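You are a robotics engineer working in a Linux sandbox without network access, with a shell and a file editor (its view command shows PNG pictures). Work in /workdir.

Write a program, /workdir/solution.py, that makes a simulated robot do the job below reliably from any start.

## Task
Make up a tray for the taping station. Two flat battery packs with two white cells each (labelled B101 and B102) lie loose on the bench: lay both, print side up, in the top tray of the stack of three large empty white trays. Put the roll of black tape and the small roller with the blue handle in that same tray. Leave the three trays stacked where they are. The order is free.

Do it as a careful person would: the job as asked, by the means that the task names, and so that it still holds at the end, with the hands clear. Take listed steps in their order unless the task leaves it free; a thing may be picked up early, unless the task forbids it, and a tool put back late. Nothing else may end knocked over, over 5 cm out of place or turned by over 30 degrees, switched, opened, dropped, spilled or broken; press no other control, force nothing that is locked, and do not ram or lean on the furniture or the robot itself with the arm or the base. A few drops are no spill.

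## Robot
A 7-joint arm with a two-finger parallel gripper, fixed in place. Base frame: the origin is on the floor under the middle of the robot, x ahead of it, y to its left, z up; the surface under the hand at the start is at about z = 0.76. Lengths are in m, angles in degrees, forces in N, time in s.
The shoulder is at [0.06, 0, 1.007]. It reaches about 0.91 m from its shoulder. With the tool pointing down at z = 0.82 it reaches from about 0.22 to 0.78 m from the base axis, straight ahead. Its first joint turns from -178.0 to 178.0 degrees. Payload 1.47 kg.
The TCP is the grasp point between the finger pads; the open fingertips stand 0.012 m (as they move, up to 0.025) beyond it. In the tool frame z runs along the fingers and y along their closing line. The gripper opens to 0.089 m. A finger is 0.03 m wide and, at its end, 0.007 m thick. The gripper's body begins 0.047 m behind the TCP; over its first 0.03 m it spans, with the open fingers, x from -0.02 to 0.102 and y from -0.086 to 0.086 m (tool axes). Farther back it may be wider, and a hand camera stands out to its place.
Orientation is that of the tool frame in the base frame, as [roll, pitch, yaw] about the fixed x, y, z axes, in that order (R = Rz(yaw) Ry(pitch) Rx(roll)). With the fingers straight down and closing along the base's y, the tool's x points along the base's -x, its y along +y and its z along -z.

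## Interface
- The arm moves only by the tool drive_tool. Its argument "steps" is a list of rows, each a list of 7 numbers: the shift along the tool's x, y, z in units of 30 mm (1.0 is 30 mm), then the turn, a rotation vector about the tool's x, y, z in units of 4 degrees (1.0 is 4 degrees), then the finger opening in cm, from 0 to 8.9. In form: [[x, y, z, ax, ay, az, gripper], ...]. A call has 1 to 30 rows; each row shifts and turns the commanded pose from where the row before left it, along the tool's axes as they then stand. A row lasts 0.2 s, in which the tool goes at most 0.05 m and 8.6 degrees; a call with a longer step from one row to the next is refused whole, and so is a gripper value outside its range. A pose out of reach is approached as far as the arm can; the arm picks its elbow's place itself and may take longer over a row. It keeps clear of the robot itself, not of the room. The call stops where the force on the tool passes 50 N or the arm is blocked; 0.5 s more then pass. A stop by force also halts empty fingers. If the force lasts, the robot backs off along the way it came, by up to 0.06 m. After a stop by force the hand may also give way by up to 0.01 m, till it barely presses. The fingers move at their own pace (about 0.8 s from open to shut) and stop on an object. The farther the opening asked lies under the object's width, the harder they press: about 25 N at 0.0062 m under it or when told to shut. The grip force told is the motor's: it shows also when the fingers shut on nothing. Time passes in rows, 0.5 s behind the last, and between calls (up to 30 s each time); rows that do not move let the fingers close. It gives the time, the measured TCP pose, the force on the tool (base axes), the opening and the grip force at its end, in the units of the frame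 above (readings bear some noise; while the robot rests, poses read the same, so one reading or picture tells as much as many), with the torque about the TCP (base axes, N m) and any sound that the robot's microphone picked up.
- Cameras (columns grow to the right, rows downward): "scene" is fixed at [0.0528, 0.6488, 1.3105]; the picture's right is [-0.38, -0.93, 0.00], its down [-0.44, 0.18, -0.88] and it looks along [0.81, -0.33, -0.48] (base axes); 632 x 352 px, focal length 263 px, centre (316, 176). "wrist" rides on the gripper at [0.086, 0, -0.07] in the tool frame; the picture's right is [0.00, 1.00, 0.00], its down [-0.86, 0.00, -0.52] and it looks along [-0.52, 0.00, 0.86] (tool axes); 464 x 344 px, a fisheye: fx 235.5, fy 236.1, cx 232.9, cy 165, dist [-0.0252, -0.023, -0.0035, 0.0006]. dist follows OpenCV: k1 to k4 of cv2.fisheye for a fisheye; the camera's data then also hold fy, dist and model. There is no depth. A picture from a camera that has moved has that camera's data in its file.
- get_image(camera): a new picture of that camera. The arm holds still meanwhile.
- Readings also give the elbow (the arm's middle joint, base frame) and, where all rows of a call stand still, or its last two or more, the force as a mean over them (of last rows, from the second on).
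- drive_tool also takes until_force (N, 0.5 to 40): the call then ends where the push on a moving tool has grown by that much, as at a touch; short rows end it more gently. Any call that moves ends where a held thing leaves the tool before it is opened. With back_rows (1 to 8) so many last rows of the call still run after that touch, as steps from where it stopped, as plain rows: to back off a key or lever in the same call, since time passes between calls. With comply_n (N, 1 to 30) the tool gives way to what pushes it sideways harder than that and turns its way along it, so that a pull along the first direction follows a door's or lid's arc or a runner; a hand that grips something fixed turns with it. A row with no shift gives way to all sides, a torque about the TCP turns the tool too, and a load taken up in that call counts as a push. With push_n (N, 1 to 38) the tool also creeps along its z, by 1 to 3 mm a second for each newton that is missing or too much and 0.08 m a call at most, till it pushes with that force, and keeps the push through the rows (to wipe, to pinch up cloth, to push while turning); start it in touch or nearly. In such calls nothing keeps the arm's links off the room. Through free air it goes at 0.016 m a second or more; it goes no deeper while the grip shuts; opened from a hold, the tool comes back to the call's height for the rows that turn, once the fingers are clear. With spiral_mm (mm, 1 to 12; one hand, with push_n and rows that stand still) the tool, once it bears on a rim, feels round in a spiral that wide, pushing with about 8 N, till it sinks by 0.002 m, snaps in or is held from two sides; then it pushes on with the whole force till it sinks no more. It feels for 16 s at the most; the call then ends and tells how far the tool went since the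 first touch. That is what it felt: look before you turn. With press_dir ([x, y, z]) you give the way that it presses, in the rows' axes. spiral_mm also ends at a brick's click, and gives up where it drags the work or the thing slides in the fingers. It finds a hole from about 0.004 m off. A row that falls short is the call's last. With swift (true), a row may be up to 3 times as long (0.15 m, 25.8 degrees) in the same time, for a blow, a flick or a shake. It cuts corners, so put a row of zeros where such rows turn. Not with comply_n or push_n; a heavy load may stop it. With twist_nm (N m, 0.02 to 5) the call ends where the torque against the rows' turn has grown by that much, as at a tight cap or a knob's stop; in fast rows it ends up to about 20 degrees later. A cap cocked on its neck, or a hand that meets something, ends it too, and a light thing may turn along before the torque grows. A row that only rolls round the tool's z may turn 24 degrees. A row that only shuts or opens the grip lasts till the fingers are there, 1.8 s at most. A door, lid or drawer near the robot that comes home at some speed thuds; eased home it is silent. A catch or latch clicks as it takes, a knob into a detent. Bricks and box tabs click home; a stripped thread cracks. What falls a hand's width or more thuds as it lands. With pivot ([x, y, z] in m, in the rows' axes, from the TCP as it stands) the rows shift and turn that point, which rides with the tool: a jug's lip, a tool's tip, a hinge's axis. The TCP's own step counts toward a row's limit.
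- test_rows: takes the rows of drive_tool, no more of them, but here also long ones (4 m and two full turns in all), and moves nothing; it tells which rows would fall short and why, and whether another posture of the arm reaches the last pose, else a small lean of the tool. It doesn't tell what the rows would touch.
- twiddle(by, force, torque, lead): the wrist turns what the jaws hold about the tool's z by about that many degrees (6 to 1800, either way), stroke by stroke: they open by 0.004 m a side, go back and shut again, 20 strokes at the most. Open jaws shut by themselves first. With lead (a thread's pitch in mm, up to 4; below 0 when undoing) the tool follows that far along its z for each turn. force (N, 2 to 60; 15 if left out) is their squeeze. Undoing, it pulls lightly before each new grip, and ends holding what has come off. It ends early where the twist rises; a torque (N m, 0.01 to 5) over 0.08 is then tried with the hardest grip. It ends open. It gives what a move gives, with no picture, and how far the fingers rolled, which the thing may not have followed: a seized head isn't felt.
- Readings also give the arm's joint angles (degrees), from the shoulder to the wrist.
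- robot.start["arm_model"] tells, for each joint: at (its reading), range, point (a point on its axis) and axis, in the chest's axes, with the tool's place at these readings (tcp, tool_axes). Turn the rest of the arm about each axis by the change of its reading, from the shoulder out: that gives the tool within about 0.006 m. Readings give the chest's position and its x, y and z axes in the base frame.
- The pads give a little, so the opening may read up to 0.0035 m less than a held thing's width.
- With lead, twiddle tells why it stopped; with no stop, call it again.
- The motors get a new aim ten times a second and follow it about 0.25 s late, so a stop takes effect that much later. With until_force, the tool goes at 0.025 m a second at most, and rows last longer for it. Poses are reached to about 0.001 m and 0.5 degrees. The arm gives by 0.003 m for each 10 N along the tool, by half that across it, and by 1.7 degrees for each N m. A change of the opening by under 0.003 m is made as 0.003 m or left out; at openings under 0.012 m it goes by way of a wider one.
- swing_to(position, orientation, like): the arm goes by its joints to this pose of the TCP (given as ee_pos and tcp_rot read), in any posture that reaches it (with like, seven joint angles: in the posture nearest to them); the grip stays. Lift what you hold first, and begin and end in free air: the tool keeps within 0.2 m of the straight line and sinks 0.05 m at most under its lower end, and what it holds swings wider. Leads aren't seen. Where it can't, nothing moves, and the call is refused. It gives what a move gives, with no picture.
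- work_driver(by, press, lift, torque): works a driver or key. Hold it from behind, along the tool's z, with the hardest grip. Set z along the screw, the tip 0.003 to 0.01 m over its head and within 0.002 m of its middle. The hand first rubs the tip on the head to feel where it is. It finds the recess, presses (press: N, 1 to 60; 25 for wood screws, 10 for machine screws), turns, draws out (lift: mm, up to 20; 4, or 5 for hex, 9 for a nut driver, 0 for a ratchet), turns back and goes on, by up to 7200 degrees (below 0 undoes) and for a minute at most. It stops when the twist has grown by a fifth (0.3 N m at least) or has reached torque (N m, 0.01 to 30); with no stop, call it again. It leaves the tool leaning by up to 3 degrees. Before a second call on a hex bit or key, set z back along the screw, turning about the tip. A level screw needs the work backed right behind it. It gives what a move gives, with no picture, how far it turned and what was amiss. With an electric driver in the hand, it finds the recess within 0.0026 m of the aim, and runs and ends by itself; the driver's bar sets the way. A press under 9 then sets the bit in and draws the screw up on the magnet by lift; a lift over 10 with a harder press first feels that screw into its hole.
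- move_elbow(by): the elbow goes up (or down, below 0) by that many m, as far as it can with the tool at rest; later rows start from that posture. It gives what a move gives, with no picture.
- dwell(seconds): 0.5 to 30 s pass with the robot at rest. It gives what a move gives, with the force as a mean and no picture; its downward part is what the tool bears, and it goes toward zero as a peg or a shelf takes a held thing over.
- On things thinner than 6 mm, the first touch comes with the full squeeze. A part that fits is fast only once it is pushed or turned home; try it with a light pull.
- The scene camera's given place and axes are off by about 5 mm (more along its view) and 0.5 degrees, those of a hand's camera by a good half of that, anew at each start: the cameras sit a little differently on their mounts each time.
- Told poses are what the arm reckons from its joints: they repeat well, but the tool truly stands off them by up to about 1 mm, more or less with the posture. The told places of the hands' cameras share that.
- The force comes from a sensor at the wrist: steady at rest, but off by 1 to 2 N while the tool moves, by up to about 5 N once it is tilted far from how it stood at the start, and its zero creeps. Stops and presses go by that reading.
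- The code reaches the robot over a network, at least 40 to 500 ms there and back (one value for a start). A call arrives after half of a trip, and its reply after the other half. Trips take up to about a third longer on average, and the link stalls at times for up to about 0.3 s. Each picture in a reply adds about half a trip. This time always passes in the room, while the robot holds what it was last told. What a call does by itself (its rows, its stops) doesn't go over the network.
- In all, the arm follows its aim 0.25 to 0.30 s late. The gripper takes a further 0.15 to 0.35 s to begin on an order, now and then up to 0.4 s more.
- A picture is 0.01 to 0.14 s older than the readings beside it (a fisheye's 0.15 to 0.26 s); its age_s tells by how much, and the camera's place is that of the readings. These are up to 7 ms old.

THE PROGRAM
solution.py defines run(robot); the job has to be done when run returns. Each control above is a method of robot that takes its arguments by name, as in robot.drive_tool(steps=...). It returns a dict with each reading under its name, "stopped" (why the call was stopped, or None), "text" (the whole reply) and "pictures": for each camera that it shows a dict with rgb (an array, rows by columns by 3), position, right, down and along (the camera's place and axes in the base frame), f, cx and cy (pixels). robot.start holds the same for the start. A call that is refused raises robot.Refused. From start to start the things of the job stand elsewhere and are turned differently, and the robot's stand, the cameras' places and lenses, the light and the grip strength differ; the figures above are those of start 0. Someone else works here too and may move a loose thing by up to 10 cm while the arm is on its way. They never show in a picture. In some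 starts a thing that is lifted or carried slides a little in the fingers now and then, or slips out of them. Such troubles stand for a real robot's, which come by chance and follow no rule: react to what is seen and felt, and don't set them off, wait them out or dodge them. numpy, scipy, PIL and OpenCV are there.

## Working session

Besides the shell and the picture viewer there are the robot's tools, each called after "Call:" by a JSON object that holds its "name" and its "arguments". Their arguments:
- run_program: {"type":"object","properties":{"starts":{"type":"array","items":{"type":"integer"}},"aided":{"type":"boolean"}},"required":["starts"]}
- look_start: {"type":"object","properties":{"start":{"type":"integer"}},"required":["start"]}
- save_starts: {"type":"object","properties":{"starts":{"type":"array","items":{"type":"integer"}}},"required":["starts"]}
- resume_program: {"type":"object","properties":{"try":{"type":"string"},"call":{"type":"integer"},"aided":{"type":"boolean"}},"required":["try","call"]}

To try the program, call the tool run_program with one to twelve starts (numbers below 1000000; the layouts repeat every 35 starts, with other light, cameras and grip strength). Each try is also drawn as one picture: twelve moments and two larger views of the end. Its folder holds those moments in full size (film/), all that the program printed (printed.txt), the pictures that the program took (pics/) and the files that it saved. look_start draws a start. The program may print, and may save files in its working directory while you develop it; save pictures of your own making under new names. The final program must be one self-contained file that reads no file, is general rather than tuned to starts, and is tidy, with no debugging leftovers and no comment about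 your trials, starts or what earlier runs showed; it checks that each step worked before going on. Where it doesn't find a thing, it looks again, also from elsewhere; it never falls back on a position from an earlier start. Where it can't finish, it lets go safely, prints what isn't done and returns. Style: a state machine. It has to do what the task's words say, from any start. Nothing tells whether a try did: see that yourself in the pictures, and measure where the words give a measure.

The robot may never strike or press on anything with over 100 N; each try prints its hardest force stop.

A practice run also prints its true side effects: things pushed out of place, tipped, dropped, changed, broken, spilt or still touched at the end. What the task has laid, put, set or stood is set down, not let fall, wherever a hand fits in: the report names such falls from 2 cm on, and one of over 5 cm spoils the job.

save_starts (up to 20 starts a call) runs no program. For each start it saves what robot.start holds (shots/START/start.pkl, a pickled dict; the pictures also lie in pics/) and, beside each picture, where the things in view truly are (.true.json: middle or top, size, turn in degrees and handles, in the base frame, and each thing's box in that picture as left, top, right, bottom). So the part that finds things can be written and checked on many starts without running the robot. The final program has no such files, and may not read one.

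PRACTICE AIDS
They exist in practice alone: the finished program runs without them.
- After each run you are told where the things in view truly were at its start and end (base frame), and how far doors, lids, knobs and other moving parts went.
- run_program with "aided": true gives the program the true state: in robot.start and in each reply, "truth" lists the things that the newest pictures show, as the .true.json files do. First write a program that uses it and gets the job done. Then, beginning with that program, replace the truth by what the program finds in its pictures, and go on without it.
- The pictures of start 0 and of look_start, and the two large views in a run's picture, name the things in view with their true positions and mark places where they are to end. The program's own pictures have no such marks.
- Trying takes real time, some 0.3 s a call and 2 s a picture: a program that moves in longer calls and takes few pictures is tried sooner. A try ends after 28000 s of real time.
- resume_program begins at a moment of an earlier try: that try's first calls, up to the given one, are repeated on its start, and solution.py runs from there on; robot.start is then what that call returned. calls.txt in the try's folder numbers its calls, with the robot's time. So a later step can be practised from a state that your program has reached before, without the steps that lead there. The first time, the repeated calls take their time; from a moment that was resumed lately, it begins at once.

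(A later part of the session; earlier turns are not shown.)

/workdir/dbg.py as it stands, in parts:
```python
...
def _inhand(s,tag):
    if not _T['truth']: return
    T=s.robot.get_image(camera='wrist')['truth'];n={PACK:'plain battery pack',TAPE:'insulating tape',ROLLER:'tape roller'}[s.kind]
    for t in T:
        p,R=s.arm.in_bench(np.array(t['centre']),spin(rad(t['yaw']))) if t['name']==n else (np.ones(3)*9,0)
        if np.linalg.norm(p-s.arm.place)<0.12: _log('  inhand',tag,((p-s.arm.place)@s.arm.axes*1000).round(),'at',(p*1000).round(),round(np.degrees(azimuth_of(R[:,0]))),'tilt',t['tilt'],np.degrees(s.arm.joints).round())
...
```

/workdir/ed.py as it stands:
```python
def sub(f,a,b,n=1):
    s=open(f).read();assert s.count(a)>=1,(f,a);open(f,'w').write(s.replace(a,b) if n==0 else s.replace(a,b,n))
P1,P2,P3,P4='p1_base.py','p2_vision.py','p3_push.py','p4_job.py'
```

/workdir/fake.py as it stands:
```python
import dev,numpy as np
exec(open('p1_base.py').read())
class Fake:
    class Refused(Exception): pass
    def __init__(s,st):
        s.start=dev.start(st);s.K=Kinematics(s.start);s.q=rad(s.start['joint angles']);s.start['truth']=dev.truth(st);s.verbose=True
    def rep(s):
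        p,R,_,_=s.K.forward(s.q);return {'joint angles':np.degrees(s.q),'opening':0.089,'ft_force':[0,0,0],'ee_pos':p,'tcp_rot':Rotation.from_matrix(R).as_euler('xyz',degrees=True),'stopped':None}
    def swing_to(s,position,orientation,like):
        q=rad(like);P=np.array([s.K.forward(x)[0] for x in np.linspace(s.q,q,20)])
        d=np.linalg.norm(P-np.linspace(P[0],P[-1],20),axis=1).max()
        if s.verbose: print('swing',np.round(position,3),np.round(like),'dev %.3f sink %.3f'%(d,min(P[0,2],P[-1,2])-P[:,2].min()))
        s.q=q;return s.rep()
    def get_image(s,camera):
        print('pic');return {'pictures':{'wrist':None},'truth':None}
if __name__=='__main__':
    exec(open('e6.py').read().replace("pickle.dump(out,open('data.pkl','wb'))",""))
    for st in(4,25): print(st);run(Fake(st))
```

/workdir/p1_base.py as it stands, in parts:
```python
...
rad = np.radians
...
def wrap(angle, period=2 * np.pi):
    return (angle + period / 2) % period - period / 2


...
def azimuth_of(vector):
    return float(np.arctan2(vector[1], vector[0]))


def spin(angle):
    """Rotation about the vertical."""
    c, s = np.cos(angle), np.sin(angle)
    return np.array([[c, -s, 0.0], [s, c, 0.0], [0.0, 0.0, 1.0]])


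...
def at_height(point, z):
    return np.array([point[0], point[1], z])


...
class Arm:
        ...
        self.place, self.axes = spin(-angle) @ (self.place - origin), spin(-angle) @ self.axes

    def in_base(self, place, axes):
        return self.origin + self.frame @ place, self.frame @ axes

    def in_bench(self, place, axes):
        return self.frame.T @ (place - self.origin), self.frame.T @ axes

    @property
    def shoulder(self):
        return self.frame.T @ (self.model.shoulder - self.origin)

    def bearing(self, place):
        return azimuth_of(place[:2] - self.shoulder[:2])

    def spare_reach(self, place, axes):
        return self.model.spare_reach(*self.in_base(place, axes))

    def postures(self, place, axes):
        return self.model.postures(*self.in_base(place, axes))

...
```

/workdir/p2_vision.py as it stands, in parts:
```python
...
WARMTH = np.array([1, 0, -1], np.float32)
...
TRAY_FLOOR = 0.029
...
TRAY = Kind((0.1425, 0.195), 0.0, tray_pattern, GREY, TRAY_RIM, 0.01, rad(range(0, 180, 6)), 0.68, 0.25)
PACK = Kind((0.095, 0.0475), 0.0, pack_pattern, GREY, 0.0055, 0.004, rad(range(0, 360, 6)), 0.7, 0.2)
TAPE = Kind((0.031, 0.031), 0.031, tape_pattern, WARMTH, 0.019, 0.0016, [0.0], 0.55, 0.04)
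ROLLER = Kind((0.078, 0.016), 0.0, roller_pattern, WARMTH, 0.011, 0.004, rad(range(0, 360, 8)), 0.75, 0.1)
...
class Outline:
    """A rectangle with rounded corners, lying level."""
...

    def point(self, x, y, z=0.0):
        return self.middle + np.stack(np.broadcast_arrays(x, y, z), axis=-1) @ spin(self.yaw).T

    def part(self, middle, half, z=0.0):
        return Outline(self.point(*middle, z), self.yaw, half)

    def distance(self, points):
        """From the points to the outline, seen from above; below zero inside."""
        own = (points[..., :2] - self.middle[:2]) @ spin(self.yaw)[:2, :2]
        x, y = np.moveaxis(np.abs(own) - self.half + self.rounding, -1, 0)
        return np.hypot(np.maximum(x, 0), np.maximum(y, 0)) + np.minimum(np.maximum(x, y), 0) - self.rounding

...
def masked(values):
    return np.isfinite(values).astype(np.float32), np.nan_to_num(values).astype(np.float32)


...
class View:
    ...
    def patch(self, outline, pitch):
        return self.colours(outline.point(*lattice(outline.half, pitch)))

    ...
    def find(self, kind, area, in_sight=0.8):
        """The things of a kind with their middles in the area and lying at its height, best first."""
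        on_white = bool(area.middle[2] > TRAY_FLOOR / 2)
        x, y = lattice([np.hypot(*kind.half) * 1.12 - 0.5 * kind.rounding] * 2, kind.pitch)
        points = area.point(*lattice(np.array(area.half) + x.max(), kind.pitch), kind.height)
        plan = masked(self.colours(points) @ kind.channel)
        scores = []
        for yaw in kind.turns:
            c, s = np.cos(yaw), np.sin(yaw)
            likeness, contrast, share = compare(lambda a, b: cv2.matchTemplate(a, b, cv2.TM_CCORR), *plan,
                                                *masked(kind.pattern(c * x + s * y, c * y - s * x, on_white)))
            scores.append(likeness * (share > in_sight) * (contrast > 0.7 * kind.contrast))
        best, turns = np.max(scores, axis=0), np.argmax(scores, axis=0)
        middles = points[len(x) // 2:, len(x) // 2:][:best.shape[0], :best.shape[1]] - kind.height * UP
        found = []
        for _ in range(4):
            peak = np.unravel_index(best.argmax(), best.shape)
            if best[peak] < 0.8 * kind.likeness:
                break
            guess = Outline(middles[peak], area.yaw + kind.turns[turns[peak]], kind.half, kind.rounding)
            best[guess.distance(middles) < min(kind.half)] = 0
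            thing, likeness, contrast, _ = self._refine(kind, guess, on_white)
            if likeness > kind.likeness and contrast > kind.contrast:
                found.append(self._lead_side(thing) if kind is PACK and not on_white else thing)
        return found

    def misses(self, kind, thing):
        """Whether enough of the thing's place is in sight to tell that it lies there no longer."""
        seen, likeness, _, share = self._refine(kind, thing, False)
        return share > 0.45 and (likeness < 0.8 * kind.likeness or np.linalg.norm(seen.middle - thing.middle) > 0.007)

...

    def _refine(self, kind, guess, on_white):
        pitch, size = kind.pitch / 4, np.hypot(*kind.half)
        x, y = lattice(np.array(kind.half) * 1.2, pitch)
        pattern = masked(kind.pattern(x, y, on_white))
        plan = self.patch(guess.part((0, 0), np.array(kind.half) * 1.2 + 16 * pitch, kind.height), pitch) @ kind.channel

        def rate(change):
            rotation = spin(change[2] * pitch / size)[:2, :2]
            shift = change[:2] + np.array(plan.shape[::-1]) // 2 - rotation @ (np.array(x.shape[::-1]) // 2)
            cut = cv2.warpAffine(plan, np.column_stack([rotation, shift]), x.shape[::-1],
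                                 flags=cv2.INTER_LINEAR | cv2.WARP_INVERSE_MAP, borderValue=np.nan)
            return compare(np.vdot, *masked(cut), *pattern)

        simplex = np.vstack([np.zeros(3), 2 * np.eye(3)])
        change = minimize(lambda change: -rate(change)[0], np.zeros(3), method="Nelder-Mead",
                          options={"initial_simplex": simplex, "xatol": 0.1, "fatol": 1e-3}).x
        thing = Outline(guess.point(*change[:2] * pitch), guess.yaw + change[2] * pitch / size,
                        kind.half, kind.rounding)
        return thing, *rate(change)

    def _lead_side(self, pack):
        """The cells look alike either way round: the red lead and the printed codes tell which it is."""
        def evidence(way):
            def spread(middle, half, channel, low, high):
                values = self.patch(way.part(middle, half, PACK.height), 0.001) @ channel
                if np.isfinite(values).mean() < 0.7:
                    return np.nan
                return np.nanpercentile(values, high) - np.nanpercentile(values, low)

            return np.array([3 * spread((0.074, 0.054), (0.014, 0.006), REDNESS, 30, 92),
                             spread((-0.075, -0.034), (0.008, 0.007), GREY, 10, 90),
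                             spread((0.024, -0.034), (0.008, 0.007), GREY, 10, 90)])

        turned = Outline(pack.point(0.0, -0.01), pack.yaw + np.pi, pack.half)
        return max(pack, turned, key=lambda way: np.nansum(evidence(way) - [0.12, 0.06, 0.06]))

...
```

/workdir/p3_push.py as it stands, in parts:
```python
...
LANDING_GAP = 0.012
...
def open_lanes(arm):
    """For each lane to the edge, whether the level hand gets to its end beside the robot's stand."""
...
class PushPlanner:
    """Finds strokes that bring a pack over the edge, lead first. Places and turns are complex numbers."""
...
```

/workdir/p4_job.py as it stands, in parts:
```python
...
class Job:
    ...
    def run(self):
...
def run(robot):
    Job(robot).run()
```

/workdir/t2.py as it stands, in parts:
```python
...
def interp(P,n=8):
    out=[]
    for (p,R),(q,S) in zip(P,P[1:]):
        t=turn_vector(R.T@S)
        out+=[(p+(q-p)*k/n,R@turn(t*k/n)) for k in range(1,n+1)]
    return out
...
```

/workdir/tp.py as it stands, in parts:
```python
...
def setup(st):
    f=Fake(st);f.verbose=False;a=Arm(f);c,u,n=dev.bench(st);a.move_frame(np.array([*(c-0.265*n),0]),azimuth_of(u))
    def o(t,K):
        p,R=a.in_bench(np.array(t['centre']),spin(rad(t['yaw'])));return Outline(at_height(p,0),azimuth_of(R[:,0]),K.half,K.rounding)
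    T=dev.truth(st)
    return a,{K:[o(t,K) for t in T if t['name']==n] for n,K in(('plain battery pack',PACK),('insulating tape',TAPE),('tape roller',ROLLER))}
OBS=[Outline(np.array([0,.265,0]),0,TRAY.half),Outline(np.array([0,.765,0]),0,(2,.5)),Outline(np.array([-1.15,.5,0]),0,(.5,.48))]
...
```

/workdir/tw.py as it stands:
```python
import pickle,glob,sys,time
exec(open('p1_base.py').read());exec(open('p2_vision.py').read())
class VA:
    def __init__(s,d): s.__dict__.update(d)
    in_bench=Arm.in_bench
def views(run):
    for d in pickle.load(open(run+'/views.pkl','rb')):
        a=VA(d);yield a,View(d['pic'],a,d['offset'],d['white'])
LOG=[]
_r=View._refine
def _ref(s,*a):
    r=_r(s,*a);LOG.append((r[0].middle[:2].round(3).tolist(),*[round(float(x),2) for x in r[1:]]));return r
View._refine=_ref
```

```bash
cd /workdir && sed -n 12,50p runs/021_start11/log.txt | cut -c1-150 | grep -v -E 'early|stroke'; cat > t5.py <<'E'
from tw import *
ims=[]
for a,v in views('runs/021_start11'):
    if 20<a.n<112:
        T=[t for t in a.truth if t['name']=='tape roller']
        if not T: continue
        p,R=a.in_bench(np.array(T[0]['centre']),spin(rad(T[0]['yaw'])))
        LOG.clear();r=v.find(ROLLER,Outline(at_height(p,0),0,(0.05,0.05)),0.7)
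        print(a.n,p.round(3),round(np.degrees(azimuth_of(R[:,0]))),T[0]['tilt'],len(r),LOG)
        if len(ims)<4: ims.append(a.pic['rgb'][...,::-1])
cv2.imwrite('v/a.png',np.vstack([np.hstack(ims[:2]),np.hstack(ims[2:])]))
E
python3 t5.py
```

```text
[16 27s]   SETBACK it slipped out of the fingers [-40.0, 46.0, 1.0, 71.0, -1.0, 63.0, 31.0] [0.2841, 0.1653, 0.0843]
[16 27s] RECOVER
[18 30s] TAKE_STOCK
[21 36s]   seen (1,261,-0d) roller(162,121,35d)
[21 36s]   true tray(1,262,0d z34 t0) tape(-214,193,71d z9 t0)
[21 36s] SEARCH
[23 39s]   loose (528,94,-65d) clutter (436,353,90d)[0.07 0.11]
[25 41s]   seen (530,94,-65d)
[25 41s]   true pack(532,93,-65d z3 t0)
[32 57s]   want (535,82,-68d) lean 45 open 0.0
[35 62s]   seen (535,82,-66d)
[35 62s]   true pack(537,82,-66d z3 t0)
[42 78s]   want (546,67,-75d) lean 45 open 0.0
[45 82s]   seen (543,65,-71d)
[45 82s]   true pack(545,64,-71d z3 t0)
[53 103s]   want (460,56,-98d) lean 45 open 0.0
[56 107s]   seen (460,56,-99d)
[56 107s]   true pack(463,56,-99d z3 t0)
[63 125s]   want (386,68,-99d) lean 45 open 0.0
[66 129s]   seen (391,38,-70d)
[66 129s]   true pack(393,37,-70d z3 t0)
[74 151s]   want (469,67,-106d) lean 45 open 0.0
[77 156s]   seen (452,40,-113d)
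[77 156s]   true pack(454,39,-113d z3 t0)
[85 176s]   want (355,80,-113d) lean 45 open 0.0
[88 180s]   seen (357,83,-116d)
[88 180s]   true pack(359,83,-116d z3 t0)
21 [0.296 0.168 0.009] -167 0 1 [([0.296, 0.168], 0.92, 0.21, 1.0), ([0.294, 0.127], 0.74, 0.11, 1.0), ([0.263, 0.209], 0.73, 0.11, 1.0)]
23 [0.296 0.168 0.009] -167 0 1 [([0.296, 0.169], 0.93, 0.24, 1.0), ([0.264, 0.212], 0.73, 0.13, 1.0), ([0.292, 0.13], 0.74, 0.13, 1.0)]
25 [0.296 0.168 0.009] -167 0 0 [([0.324, 0.222], 0.67, 0.11, 0.72)]
28 [0.296 0.168 0.009] -167 0 0 []
35 [0.296 0.168 0.009] -167 0 0 [([0.336, 0.219], 0.67, 0.13, 0.78)]
38 [0.296 0.168 0.009] -167 0 0 []
45 [0.296 0.168 0.009] -167 0 0 [([0.337, 0.219], 0.67, 0.13, 0.8)]
48 [0.296 0.168 0.009] -167 0 0 []
56 [0.296 0.168 0.009] -167 0 1 [([0.295, 0.169], 0.89, 0.19, 0.88), ([0.338, 0.219], 0.65, 0.13, 1.0), ([0.265, 0.211], 0.61, 0.08, 0.87)]
59 [0.296 0.168 0.009] -167 0 0 []
66 [0.296 0.168 0.009] -167 0 3 [([0.295, 0.168], 0.92, 0.22, 1.0), ([0.27, 0.208], 0.71, 0.11, 1.0), ([0.197, 0.213], 0.86, 0.2, 0.45), ([0.25, 0.095], 0.87, 0.2, 0.33)]
69 [0.296 0.168 0.009] -167 0 4 [([0.296, 0.169], 0.91, 0.25, 1.0), ([0.237, 0.093], 0.9, 0.25, 0.41), ([0.219, 0.222], 0.91, 0.26, 0.4), ([0.197, 0.214], 0.87, 0.24, 0.45)]
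77 [0.296 0.168 0.009] -167 0 1 [([0.297, 0.167], 0.88, 0.17, 0.65), ([0.337, 0.219], 0.66, 0.13, 1.0)]
80 [0.296 0.168 0.009] -167 0 0 [([0.33, 0.219], 0.73, 0.15, 0.75)]
88 [0.291 0.171 0.009] -160 0 1 [([0.291, 0.171], 0.92, 0.25, 1.0), ([0.286, 0.122], 0.73, 0.13, 1.0), ([0.267, 0.203], 0.71, 0.13, 1.0), ([0.334, 0.219], 0.66, 0.15, 1.0)]
91 [0.291 0.171 0.009] -160 0 1 [([0.287, 0.17], 0.89, 0.22, 0.94), ([0.281, 0.125], 0.74, 0.13, 1.0)]
98 [0.281 0.182 0.009] -143 0 1 [([0.28, 0.182], 0.93, 0.23, 1.0), ([0.264, 0.198], 0.72, 0.12, 0.93)]
101 [0.281 0.182 0.009] -143 0 0 []
107 [0.281 0.183 0.009] -143 0 1 [([0.28, 0.182], 0.9, 0.22, 1.0), ([0.222, 0.205], 0.73, 0.12, 1.0), ([0.291, 0.115], 0.75, 0.12, 0.95)]
109 [0.281 0.183 0.009] -143 0 1 [([0.28, 0.184], 0.92, 0.23, 1.0), ([0.262, 0.2], 0.73, 0.13, 0.96), ([0.288, 0.123], 0.67, 0.11, 1.0)]
111 [0.281 0.183 0.009] -143 0 1 [([0.281, 0.182], 0.95, 0.23, 1.0), ([0.259, 0.2], 0.71, 0.12, 1.0), ([0.29, 0.12], 0.67, 0.1, 1.0)]
```

View /workdir/v/a.png

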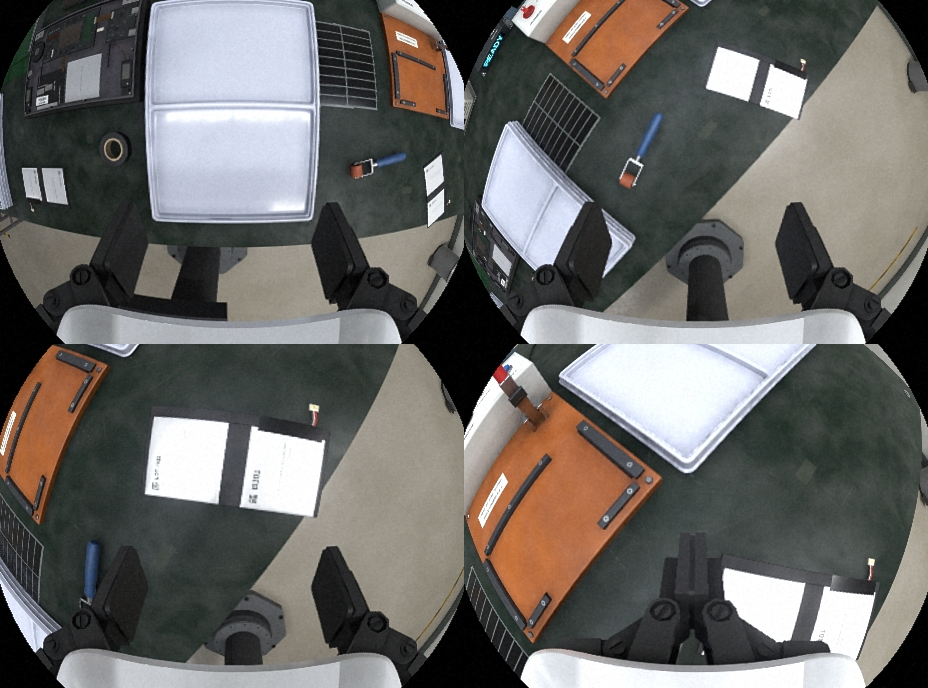

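```bash
cd /workdir && cat > t6.py <<'E'
from tp import *
import re,glob
a,_=setup(0);P=PushPlanner(a,OBS,open_lanes(a));D=[]
for f in sorted(glob.glob('runs/021*/log.txt')+glob.glob('runs/015*/log.txt')):
    t=open(f).read()
    for m in re.finditer(r'seen \((-?\d+),(-?\d+),(-?\d+)d\)\n.*true pack\((-?\d+),(-?\d+),(-?\d+)d.*\n.*stroke (\d+) (\d+)\n.*early.*\n.*want \((-?\d+),(-?\d+),(-?\d+)d\) lean (\d+).*\n.*\n.*true pack\((-?\d+),(-?\d+),(-?\d+)d',t):
        D.append([int(x) for x in m.groups()])
D=np.array(D);print(len(D))
def sim(d,sup,mu=1.0):
    z0,w0=complex(d[0],d[1])/1e3,np.exp(1j*rad(d[2]));F=z0+w0*P.fingers[d[6],:d[7]+1]
    z,th=complex(d[3],d[4])/1e3,rad(d[5]);n=P.normal[d[6],0]
    F=F.copy();F[0]+=LANDING_GAP*n*w0
    path=np.interp(np.linspace(0,d[7],d[7]*5+1),np.arange(d[7]+1),F);W=np.linspace(-25,25,501)[:,None]
    for p,q in zip(path,path[1:]):
        s=abs(q-p);pts=z+np.exp(1j*th)*sup
        w=W[np.abs((q-p)/s+1j*W*(pts-p)).sum(1).argmin(),0]*s
        z=q+(z-p)*np.exp(1j*w);th+=w
    return z,th
L=D[D[:,11]==45]
def err(L,sup):
    R=[sim(d,sup) for d in L];return np.array([[abs(z*1e3-complex(d[12],d[13])),np.degrees(wrap(th-rad(d[14])))] for (z,th),d in zip(R,L)])
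for nm,S in(('lean',L),('up',D[D[:,11]==0])):
  print(nm,len(S),'planner',np.abs(np.degrees(wrap(rad(S[:,10]-S[:,14])))).mean(),np.hypot(S[:,8]-S[:,12],S[:,9]-S[:,13]).mean())
  for k in(0.6,0.8,1.0,1.15):
    e=err(S,k*np.array([.095+.0475j,.095-.0475j,-.095+.0475j,-.095-.0475j]));print(k,np.abs(e).mean(0).round(1))
sup=np.array([.095+.0475j,.095-.0475j,-.095+.0475j,-.095-.0475j])
for d,e in sorted(zip(D.tolist(),err(D,sup).tolist()),key=lambda x:(x[0][11],x[0][6])):
    w=round(np.degrees(wrap(rad(d[10]-d[2]))));g=round(np.degrees(wrap(rad(d[14]-d[5]))))
    if abs(w-g)>7: print(d[11],'c',d[6]//3,d[6]%3,'n',d[7],'want',w,'got',g,'sim',round(g+e[1]),'dpos',round(np.hypot(d[8]-d[12],d[9]-d[13])))
E
python3 t6.py
```

```text
47
lean 17 planner 6.999999999999998 12.165242488824727
0.6 [24.7 18.7]
0.8 [15.7 10.6]
1.0 [11.4  5.5]
1.15 [12.9  5.5]
up 30 planner 2.466666666666666 6.820862977330119
0.6 [11.9 11.1]
0.8 [7.7 5.4]
1.0 [9.7 2.6]
1.15 [12.5  3. ]
0 c 5 2 n 10 want 51 got 42 sim 44 dpos 25
0 c 11 2 n 10 want 42 got 25 sim 35 dpos 18
0 c 11 2 n 8 want 34 got 20 sim 28 dpos 15
0 c 14 1 n 9 want -38 got -26 sim -31 dpos 15
45 c 0 1 n 10 want -50 got -42 sim -44 dpos 13
45 c 1 2 n 9 want -23 got -31 sim -33 dpos 9
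45 c 3 0 n 9 want 35 got 20 sim 41 dpos 22
45 c 8 1 n 8 want -36 got -27 sim -39 dpos 11
45 c 8 1 n 10 want -45 got -25 sim -49 dpos 23
45 c 12 0 n 10 want 28 got 18 sim 23 dpos 17
```

```bash
cd /workdir && python3 - <<'E'
from ed import *
sub('t6.py',"r'seen","r'(?=seen");sub('t6.py',"(-?\\d+)d',t)","(-?\\d+)d)',t)");sub('t6.py','>7:','>9:')
E
python3 t6.py
```

```text
81
lean 32 planner 7.343749999999999 13.006908484443127
0.6 [21.3 17.2]
0.8 [15.  10.5]
1.0 [13.   6.5]
1.15 [15.   6.6]
up 49 planner 2.530612244897957 7.786736787598963
0.6 [14.8 12.6]
0.8 [9.7 6.2]
1.0 [11.1  2.9]
1.15 [13.6  3.1]
0 c 11 2 n 10 want 42 got 25 sim 35 dpos 18
0 c 11 2 n 8 want 34 got 20 sim 28 dpos 15
0 c 14 1 n 9 want -38 got -26 sim -31 dpos 15
45 c 3 0 n 9 want 35 got 20 sim 41 dpos 22
45 c 3 1 n 10 want 26 got 10 sim 36 dpos 48
45 c 7 0 n 5 want 0 got 29 sim -1 dpos 32
45 c 8 1 n 10 want -45 got -25 sim -49 dpos 23
45 c 12 0 n 10 want 28 got 18 sim 23 dpos 17
45 c 12 2 n 9 want 38 got 13 sim 32 dpos 30
```

```bash
cd /workdir && ls *.py; grep -n -i -E 'push_n|drag' e*.py | cut -c1-170 | head -20; for r in 003 004 005 006; do echo == $r; head -c 900 runs/${r}_start0/printed.txt; done
```

```text
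b1.py
b2.py
b3.py
dbg.py
dev.py
e1.py
e2.py
e3.py
e4.py
e5.py
e6.py
e7.py
e8.py
ed.py
fake.py
grid.py
lib0.py
mont.py
p1_base.py
p2_vision.py
p3_push.py
p4_job.py
solution.py
t1.py
t2.py
t3.py
t5.py
t6.py
tab.py
te.py
tp.py
tv.py
tv2.py
tw.py
vv.py
vv2.py
e1.py:14:    d=a.go(a.p+[-0.02,0,0],R,push_n=8,v=0.004,tag='drag');print(d['text'])
e1.py:17:    a.go(a.p,R2,push_n=8,w=3,tag='rot')
e1.py:20:    a.go(a.p,R2,push_n=20,w=3,tag='rot')
e2.py:13:            d=a.go(a.p+[0,sg*0.012,0],R,v=0.003,tag='drag')
== 003
[{'name': 'plain battery pack', 'centre': [0.548, 0.344, 0.763], 'size': [0.19, 0.095, 0.006], 'yaw': 2.0, 'tilt': 0, 'foot_top_z': [0.76, 0.765]}, {'name': 'large tray', 'centre': [0.665, -0.095, 0.794], 'size': [0.285, 0.39, 0.017], 'yaw': -90.0, 'tilt': 0, 'foot_top_z': [0.786, 0.803]}, {'name': 
swing[  0. -38.  -0. 131.   0.  59.   0.] t 3.8 p [0.4495, -0.0001, 1.1501] err [-0.5 -0.1  0.1] 0.2 F [-0.3, -0.6, 2.4] T [0.07, 0.15, 0.04] o 0.0889 0.0 q [  0. -38.  -0. 131.   0.  59.   0.] 
dict_keys(['stopped', 'text', 'taken', 'truth', 'pictures']) taken
 t 8.4 p [0.4995, 0.3425, 0.8993] err [-0.5 -1.5 -0.7] 0.2 F [-0.2, -0.2, 2.5] T [0.03, 0.15, 0.02] o 0.0889 0.1 q [ -4.  16.  48. 122. -54.  38.  82.] 
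dict_keys(['stopped', 'text', 'time_s', 'ee_pos', 'tcp_rot', 'ft_force', 'torque', 'opening', 'gripper_force', 'joint angles', 'elbow', "joints allow a turn about the tool's z of", 'ch== 004
swing[ 37.  -9.  -9. 126. -13.  48.  35.] t 4.5 p [0.4999, 0.2009, 0.9994] err [-0.1  0.9 -0.6] 0.3 F [0.1, -0.4, 1.4] T [0.05, 0.08, 0.02] o 0.0889 0.0 q [ 37.  -9.  -9. 126. -13.  48.  35.] 
   PACK [0.548, 0.344, 0.763] 2.0 0
 t 8.2 p [0.5481, 0.3438, 0.8113] err [ 0.1 -0.2  1.3] 0.4 F [0.1, -0.1, 0.1] T [0.02, 0.01, 0.0] o 0.0 16.3 q [38. 34. -3. 96.  2. 50. 34.] 
touch t 11.8 p [0.5481, 0.3441, 0.79] err [ 0.1  0.1 30. ] 0.3 F [-0.5, -0.4, 0.9] T [0.03, -0.01, 0.0] o 0.0 15.9 q [37. 36. -3. 96.  2. 47. 34.] stopped in row 13: the force on the tool changed by as much as was asked; the commanded pose now lies on the row's line, as far along as the tool got
drag t 13.8 p [0.5478, 0.3319, 0.7901] err [-0.3 -0.2  0.1] 0.1 F [0.3, 0.1, 0.2] T [-0.01, 0.04, 0.0] o 0.0 16.4 q [37. 35. -3. 98.  2. 47. 33.] 
drag t 15.8 p [0.5481, 0.3194, 0.7899] err [ 0.3 -0.5 -0.2] 0.1 F [-0.5, -0.6, 1.6] T== 005
swing[ 37.  -9.  -9. 126. -13.  48.  35.] p [0.4999, 0.2009, 0.9994] err [-0.1  0.9 -0.6] 0.3 F [0.1, -0.4, 1.4] T [0.05, 0.08, 0.02] o 0.0889 0.0 q  
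   PACK [0.548, 0.344, 0.763] 2.0 0
touch p [0.5483, 0.3438, 0.79] err [ 0.3 -0.2 30. ] 0.3 F [-0.1, -0.2, 0.1] T [0.04, -0.02, 0.0] o 0.0 15.9 q  stopped in row 13: the force on the tool changed by as much 
press p [0.5485, 0.344, 0.7899] err [0.2 0.2 1.7] 0.2 F [-1.5, -1.1, 3.0] T [0.01, 0.01, 0.02] o 0.0 16.8 q  
drag p [0.5487, 0.3556, 0.7897] err [ 0.4 -0.2  1.5] 0.2 F [-0.1, -2.8, 5.0] T [0.01, 0.01, 0.0] o 0.0 19.4 q  
drag p [0.5485, 0.3672, 0.7901] err [ 0.2 -0.6  1.9] 0.2 F [0.5, -3.5, 5.1] T [0.01, -0.02, 0.01] o 0.0 16.6 q  
   PACK [0.548, 0.344, 0.763] 2.0 0
touch p [0.5477, 0.3443, 0.7899] err [-0.3  0.3 29.9] 0.2 F [-0.1, -0.4, 0.8] T [0.03, 0.01, 0.0] o 0.0 16.5 q  stopped in row 13: the force on the tool changed by as muc== 006
swing[-18. -16.   4. 134.   7.  46. -19.] p [0.5003, -0.1005, 0.9994] err [ 0.3 -0.5 -0.6] 0.1 F [-0.3, -0.4, 1.5] T [0.06, 0.02, 0.02] o 0.0889 0.0 q  
H 0 0 0.798
H -0.19 0 0.8028000000000001
H -0.095 0.137 0.8027000000000001
H -0.095 0 0.7892
W [1. 0. 0.] finger face rel tray -0.007600000000000065 [ 0.666 -0.095  0.794] -90.0 [-0.1, -0.4, -0.2]
W [1. 0. 0.] finger face rel tray -0.004299999999999984 [ 0.667 -0.095  0.794] -90.0 [-1.1, -0.4, 0.2]
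W [-1.  0.  0.] finger face rel tray 0.18270000000000003 [ 0.663 -0.095  0.794] -90.0 [1.2, 0.3, 0.0]
W [-1.  0.  0.] finger face rel tray 0.18210000000000004 [ 0.658 -0.095  0.794] -90.0 [2.4, 0.3, 0.9]
W [0. 1. 0.] finger face rel tray 0.13 [ 0.659 -0.094  0.794] -90.0 [0.4, -2.5, 0.3]
W [0. 1. 0.] finger face rel tray 0.13069999999999998 [ 0.658 -0.088  0.794] -91.0 [-0.1, -1.1, 0.6]
W [ 0. -1.  0.] finger face rel tray 0.1301 [ 0.658 -0.08
```

```bash
cd /workdir && python3 - <<'E'
from ed import *
sub(P2,'''        on_white = bool(area.middle[2] > TRAY_FLOOR / 2)
''','')
sub(P2,'c * y - s * x, on_white)','c * y - s * x, area.on_white)')
sub(P2,'''            thing, likeness, contrast, _ = self._refine(kind, guess, on_white)
            if likeness > kind.likeness and contrast > kind.contrast:
                found.append(self._lead_side(thing) if kind is PACK and not on_white else thing)''','''            thing, likeness, contrast, _ = self._refine(kind, guess)
            if likeness > kind.likeness and contrast > kind.contrast:
                found.append(self._lead_side(thing) if kind is PACK and not thing.on_white else thing)''')
sub(P2,'self._refine(kind, thing, False)','self._refine(kind, thing)')
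sub(P2,'def _refine(self, kind, guess, on_white):','def _refine(self, kind, guess):')
sub(P2,'masked(kind.pattern(x, y, on_white))','masked(kind.pattern(x, y, guess.on_white))')
sub(P2,'''method="Nelder-Mead",
''','''method="Nelder-Mead", bounds=[(-12, 12)] * 3,
''')
sub(P2,'''    def point(self, x, y, z=0.0):''','''    @property
    def on_white(self):
        return bool(self.middle[2] > TRAY_FLOOR - 0.002)

    def point(self, x, y, z=0.0):''')
E
cat > t7.py <<'E'
from tw import *
from multiprocessing import Pool
cv2.setNumThreads(1)
N={'P':(PACK,'plain battery pack'),'T':(TAPE,'insulating tape'),'R':(ROLLER,'tape roller'),'Y':(TRAY,'large tray')}
def f(run):
    out=[]
    for a,v in views(run):
        if a.tray is None or a.opening<0.085 or v.place[2]<0.22 or not a.truth: continue
        tray=Outline(*a.tray,TRAY.half);stock=abs(v.place[0])<0.08 and v.place[2]>0.38
        for k,(K,n) in N.items():
            if k=='Y' and not stock: continue
            T=[a.in_bench(np.array(t['centre']),np.eye(3))[0] for t in a.truth if t['name']==n];LOG.clear()
            area=Outline(tray.middle,np.pi/2,(.11,.11)) if k=='Y' else tray.part((0,0),TRAY.half,TRAY_FLOOR) if stock else Outline(np.array([v.place[0],0.13,0]),0,(0.3,0.2))
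            v.find(K,area,0.6 if k=='Y' else 0.7)
            for p,l,c,sh in LOG:
                d=min([np.linalg.norm(t[:2]-p) for t in T]+[1])
                if not stock and tray.distance(np.array(p))<0: continue
                out.append((k,'stock' if stock else 'high' if v.place[2]>0.3 else 'close',d<0.015,l,c,sh,run[5:],a.n,p,round(d,3)))
    return out
R=sum(Pool(8).map(f,[r for g in sys.argv[1:] for r in glob.glob(g)]),[])
for k in N:
    for w in('stock','high','close'):
        T=sorted([r[3:] for r in R if r[:3]==(k,w,True)]);F=sorted([r[3:] for r in R if r[:3]==(k,w,False) and r[4]>N[k][0].contrast])
        if T: print(k,w,len(T),'minc',min(t[1] for t in T),'true low',[t[0] for t in T[:6]],T[0][3:5],'\n     false high',[t[0] for t in F[-6:]],F[-2:])
E
python3 t7.py 'runs/021*' 'runs/014*' 'runs/015_start1*' 'runs/015_start25'
```

```text
P stock 56 minc 0.51 true low [0.86, 0.86, 0.86, 0.87, 0.87, 0.88] ('014_start0', 234) 
     false high [] []
P high 62 minc 0.57 true low [0.9, 0.91, 0.91, 0.93, 0.93, 0.93] ('021_start33', 138) 
     false high [0.95] [(0.95, 0.67, 1.0, '015_start19', 30, [0.47, 0.106], np.float64(0.015))]
P close 174 minc 0.58 true low [0.82, 0.85, 0.86, 0.89, 0.89, 0.89] ('015_start19', 118) 
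     false high [0.62, 0.63, 0.69, 0.76, 0.95, 0.96] [(0.95, 0.8, 0.74, '021_start1', 94, [-0.415, 0.126], np.float64(0.017)), (0.96, 0.78, 0.65, '021_start2', 39, [0.447, 0.131], np.float64(0.016))]
T stock 30 minc 0.12 true low [0.81, 0.81, 0.82, 0.82, 0.82, 0.82] ('021_start3', 118) 
     false high [] []
T high 14 minc 0.1 true low [0.76, 0.77, 0.79, 0.79, 0.8, 0.81] ('021_start33', 138) 
     false high [] []
T close 14 minc 0.12 true low [0.91, 0.91, 0.91, 0.92, 0.92, 0.92] ('021_start3', 105) 
     false high [] []
R stock 58 minc 0.15 true low [0.86, 0.86, 0.86, 0.87, 0.87, 0.87] ('021_start2', 134) 
     false high [0.78, 0.78, 0.78, 0.78, 0.79, 0.79] [(0.79, 0.13, 1.0, '021_start1', 134, [0.038, 0.091], np.float64(0.098)), (0.79, 0.13, 1.0, '021_start11', 186, [0.039, 0.086], np.float64(0.096))]
R high 17 minc 0.21 true low [0.91, 0.92, 0.92, 0.92, 0.93, 0.93] ('021_start9', 10) 
     false high [0.82, 0.82, 0.83, 0.84, 0.84, 0.86] [(0.84, 0.19, 0.61, '021_start11', 109, [0.175, 0.186], np.float64(0.107)), (0.86, 0.24, 0.48, '021_start1', 10, [0.183, 0.127], np.float64(0.067))]
R close 21 minc 0.17 true low [0.88, 0.88, 0.92, 0.92, 0.93, 0.93] ('021_start11', 77) 
     false high [0.83, 0.84, 0.85, 0.86, 0.86, 0.87] [(0.86, 0.21, 0.5, '021_start11', 88, [0.164, 0.143], np.float64(0.13)), (0.87, 0.18, 0.5, '021_start11', 66, [0.167, 0.147], np.float64(0.131))]
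Y stock 63 minc 0.48 true low [0.86, 0.87, 0.87, 0.87, 0.88, 0.89] ('021_start2', 253) 
     false high [] []
```

```bash
cd /workdir && python3 - <<'E'
from ed import *
sub(P2,'''            if likeness > kind.likeness and contrast > kind.contrast:
''','''            if likeness > kind.likeness and contrast > kind.contrast and (kind is not ROLLER or self._is_blue(thing)):
''')
sub(P2,'''    def _lead_side(self, pack):''','''    def _is_blue(self, roller):
        handle = self.patch(roller.part((-0.028, 0.0), (0.035, 0.005), ROLLER.height), 0.002) @ WARMTH
        return np.mean(handle < -0.07) > 0.4

    def _lead_side(self, pack):''')
sub('tw.py',"r=_r(s,*a);LOG","r=_r(s,*a)\n    if a[0] is ROLLER and not s._is_blue(r[0]): return r\n    LOG")
E
python3 t7.py 'runs/021*' 'runs/014*' 'runs/015_start1*' 'runs/015_start25' | grep -A1 ^R; grep -E 'push|lift|dwell' runs/005_start0/printed.txt | cut -c1-140 | head -5;  grep -E -i 'lift|dwell|weigh' runs/00[789]*/printed.txt | cut -c1-170 | head -4
```

```text
R stock 58 minc 0.15 true low [0.86, 0.86, 0.86, 0.87, 0.87, 0.87] ('021_start2', 134) 
     false high [0.75, 0.76, 0.76, 0.77, 0.77, 0.77] [(0.77, 0.14, 1.0, '021_start3', 118, [0.117, 0.297], np.float64(0.132)), (0.77, 0.14, 1.0, '021_start3', 202, [0.118, 0.298], np.float64(0.133))]
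R high 17 minc 0.21 true low [0.91, 0.92, 0.92, 0.92, 0.93, 0.93] ('021_start9', 10) 
     false high [0.71, 0.75, 0.8] [(0.75, 0.16, 1.0, '021_start29', 9, [0.33, 0.201], np.float64(0.126)), (0.8, 0.17, 1.0, '021_start29', 9, [0.319, 0.228], np.float64(0.129))]
R close 21 minc 0.17 true low [0.88, 0.88, 0.92, 0.92, 0.93, 0.93] ('021_start11', 77) 
     false high [0.65, 0.7, 0.7, 0.73, 0.74] [(0.73, 0.16, 1.0, '021_start29', 39, [0.362, 0.227], np.float64(0.269)), (0.74, 0.16, 1.0, '021_start29', 39, [0.33, 0.22], np.float64(0.237))]
push p [0.5479, 0.2856, 0.7857] err [-0.2 -0.1 -0.2] 0.1 F [-0.5, 0.0, -0.2] T [0.0, -0.08, 0.0] o 0.0 20.2 q  
push p [0.5477, 0.2979, 0.7857] err [-0.4  0.2 -0.2] 0.1 F [-0.1, -0.9, 0.1] T [0.0, -0.06, 0.02] o 0.0 20.5 q  
push p [0.548, 0.3097, 0.7864] err [-0.1 -0.   0.5] 0.1 F [-0.3, -0.8, 0.1] T [-0.01, -0.02, 0.01] o 0.0 20.6 q  
push p [0.5475, 0.3047, 0.7849] err [-0.2 -0.4  0.4] 0.1 F [0.0, 0.0, 0.2] T [0.01, -0.01, 0.0] o 0.0 20.4 q  
push p [0.5477, 0.3171, 0.7848] err [ 0.  -0.   0.3] 0.1 F [-0.1, -1.0, 0.6] T [-0.02, -0.01, 0.01] o 0.0 20.3 q  
runs/007_start19/printed.txt:lift p [0.3865, 0.1589, 0.802] err [ 0.1 -0.1  0.3] 0.3 F [-0.1, 0.2, -0.3] T [0.03, -0.05, -0.02] o 0.0 22.9 q [  59   32    5  162 -115   9
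runs/007_start19/printed.txt:lift p [0.4166, 0.1586, 0.8817] err [ 0.2 -0.4  0. ] 0.2 F [-0.2, -0.2, -0.1] T [0.03, -0.01, 0.03] o 0.0 22.8 q [  54    6    0  169 -125   
runs/008_start8/printed.txt:lift p [0.4227, 0.3566, 0.7826] err [-0.4 -0.2 -0.3] 0.4 F [-0.2, 0.0, -2.4] T [-0.03, -0.04, 0.06] o 0.0056 26.9 q  
runs/008_start8/printed.txt:lift p [0.453, 0.3566, 0.863] err [-0.1 -0.2  0.1] 0.3 F [-0.5, -0.1, -2.3] T [-0.04, -0.03, 0.08] o 0.0056 26.8 q  
```

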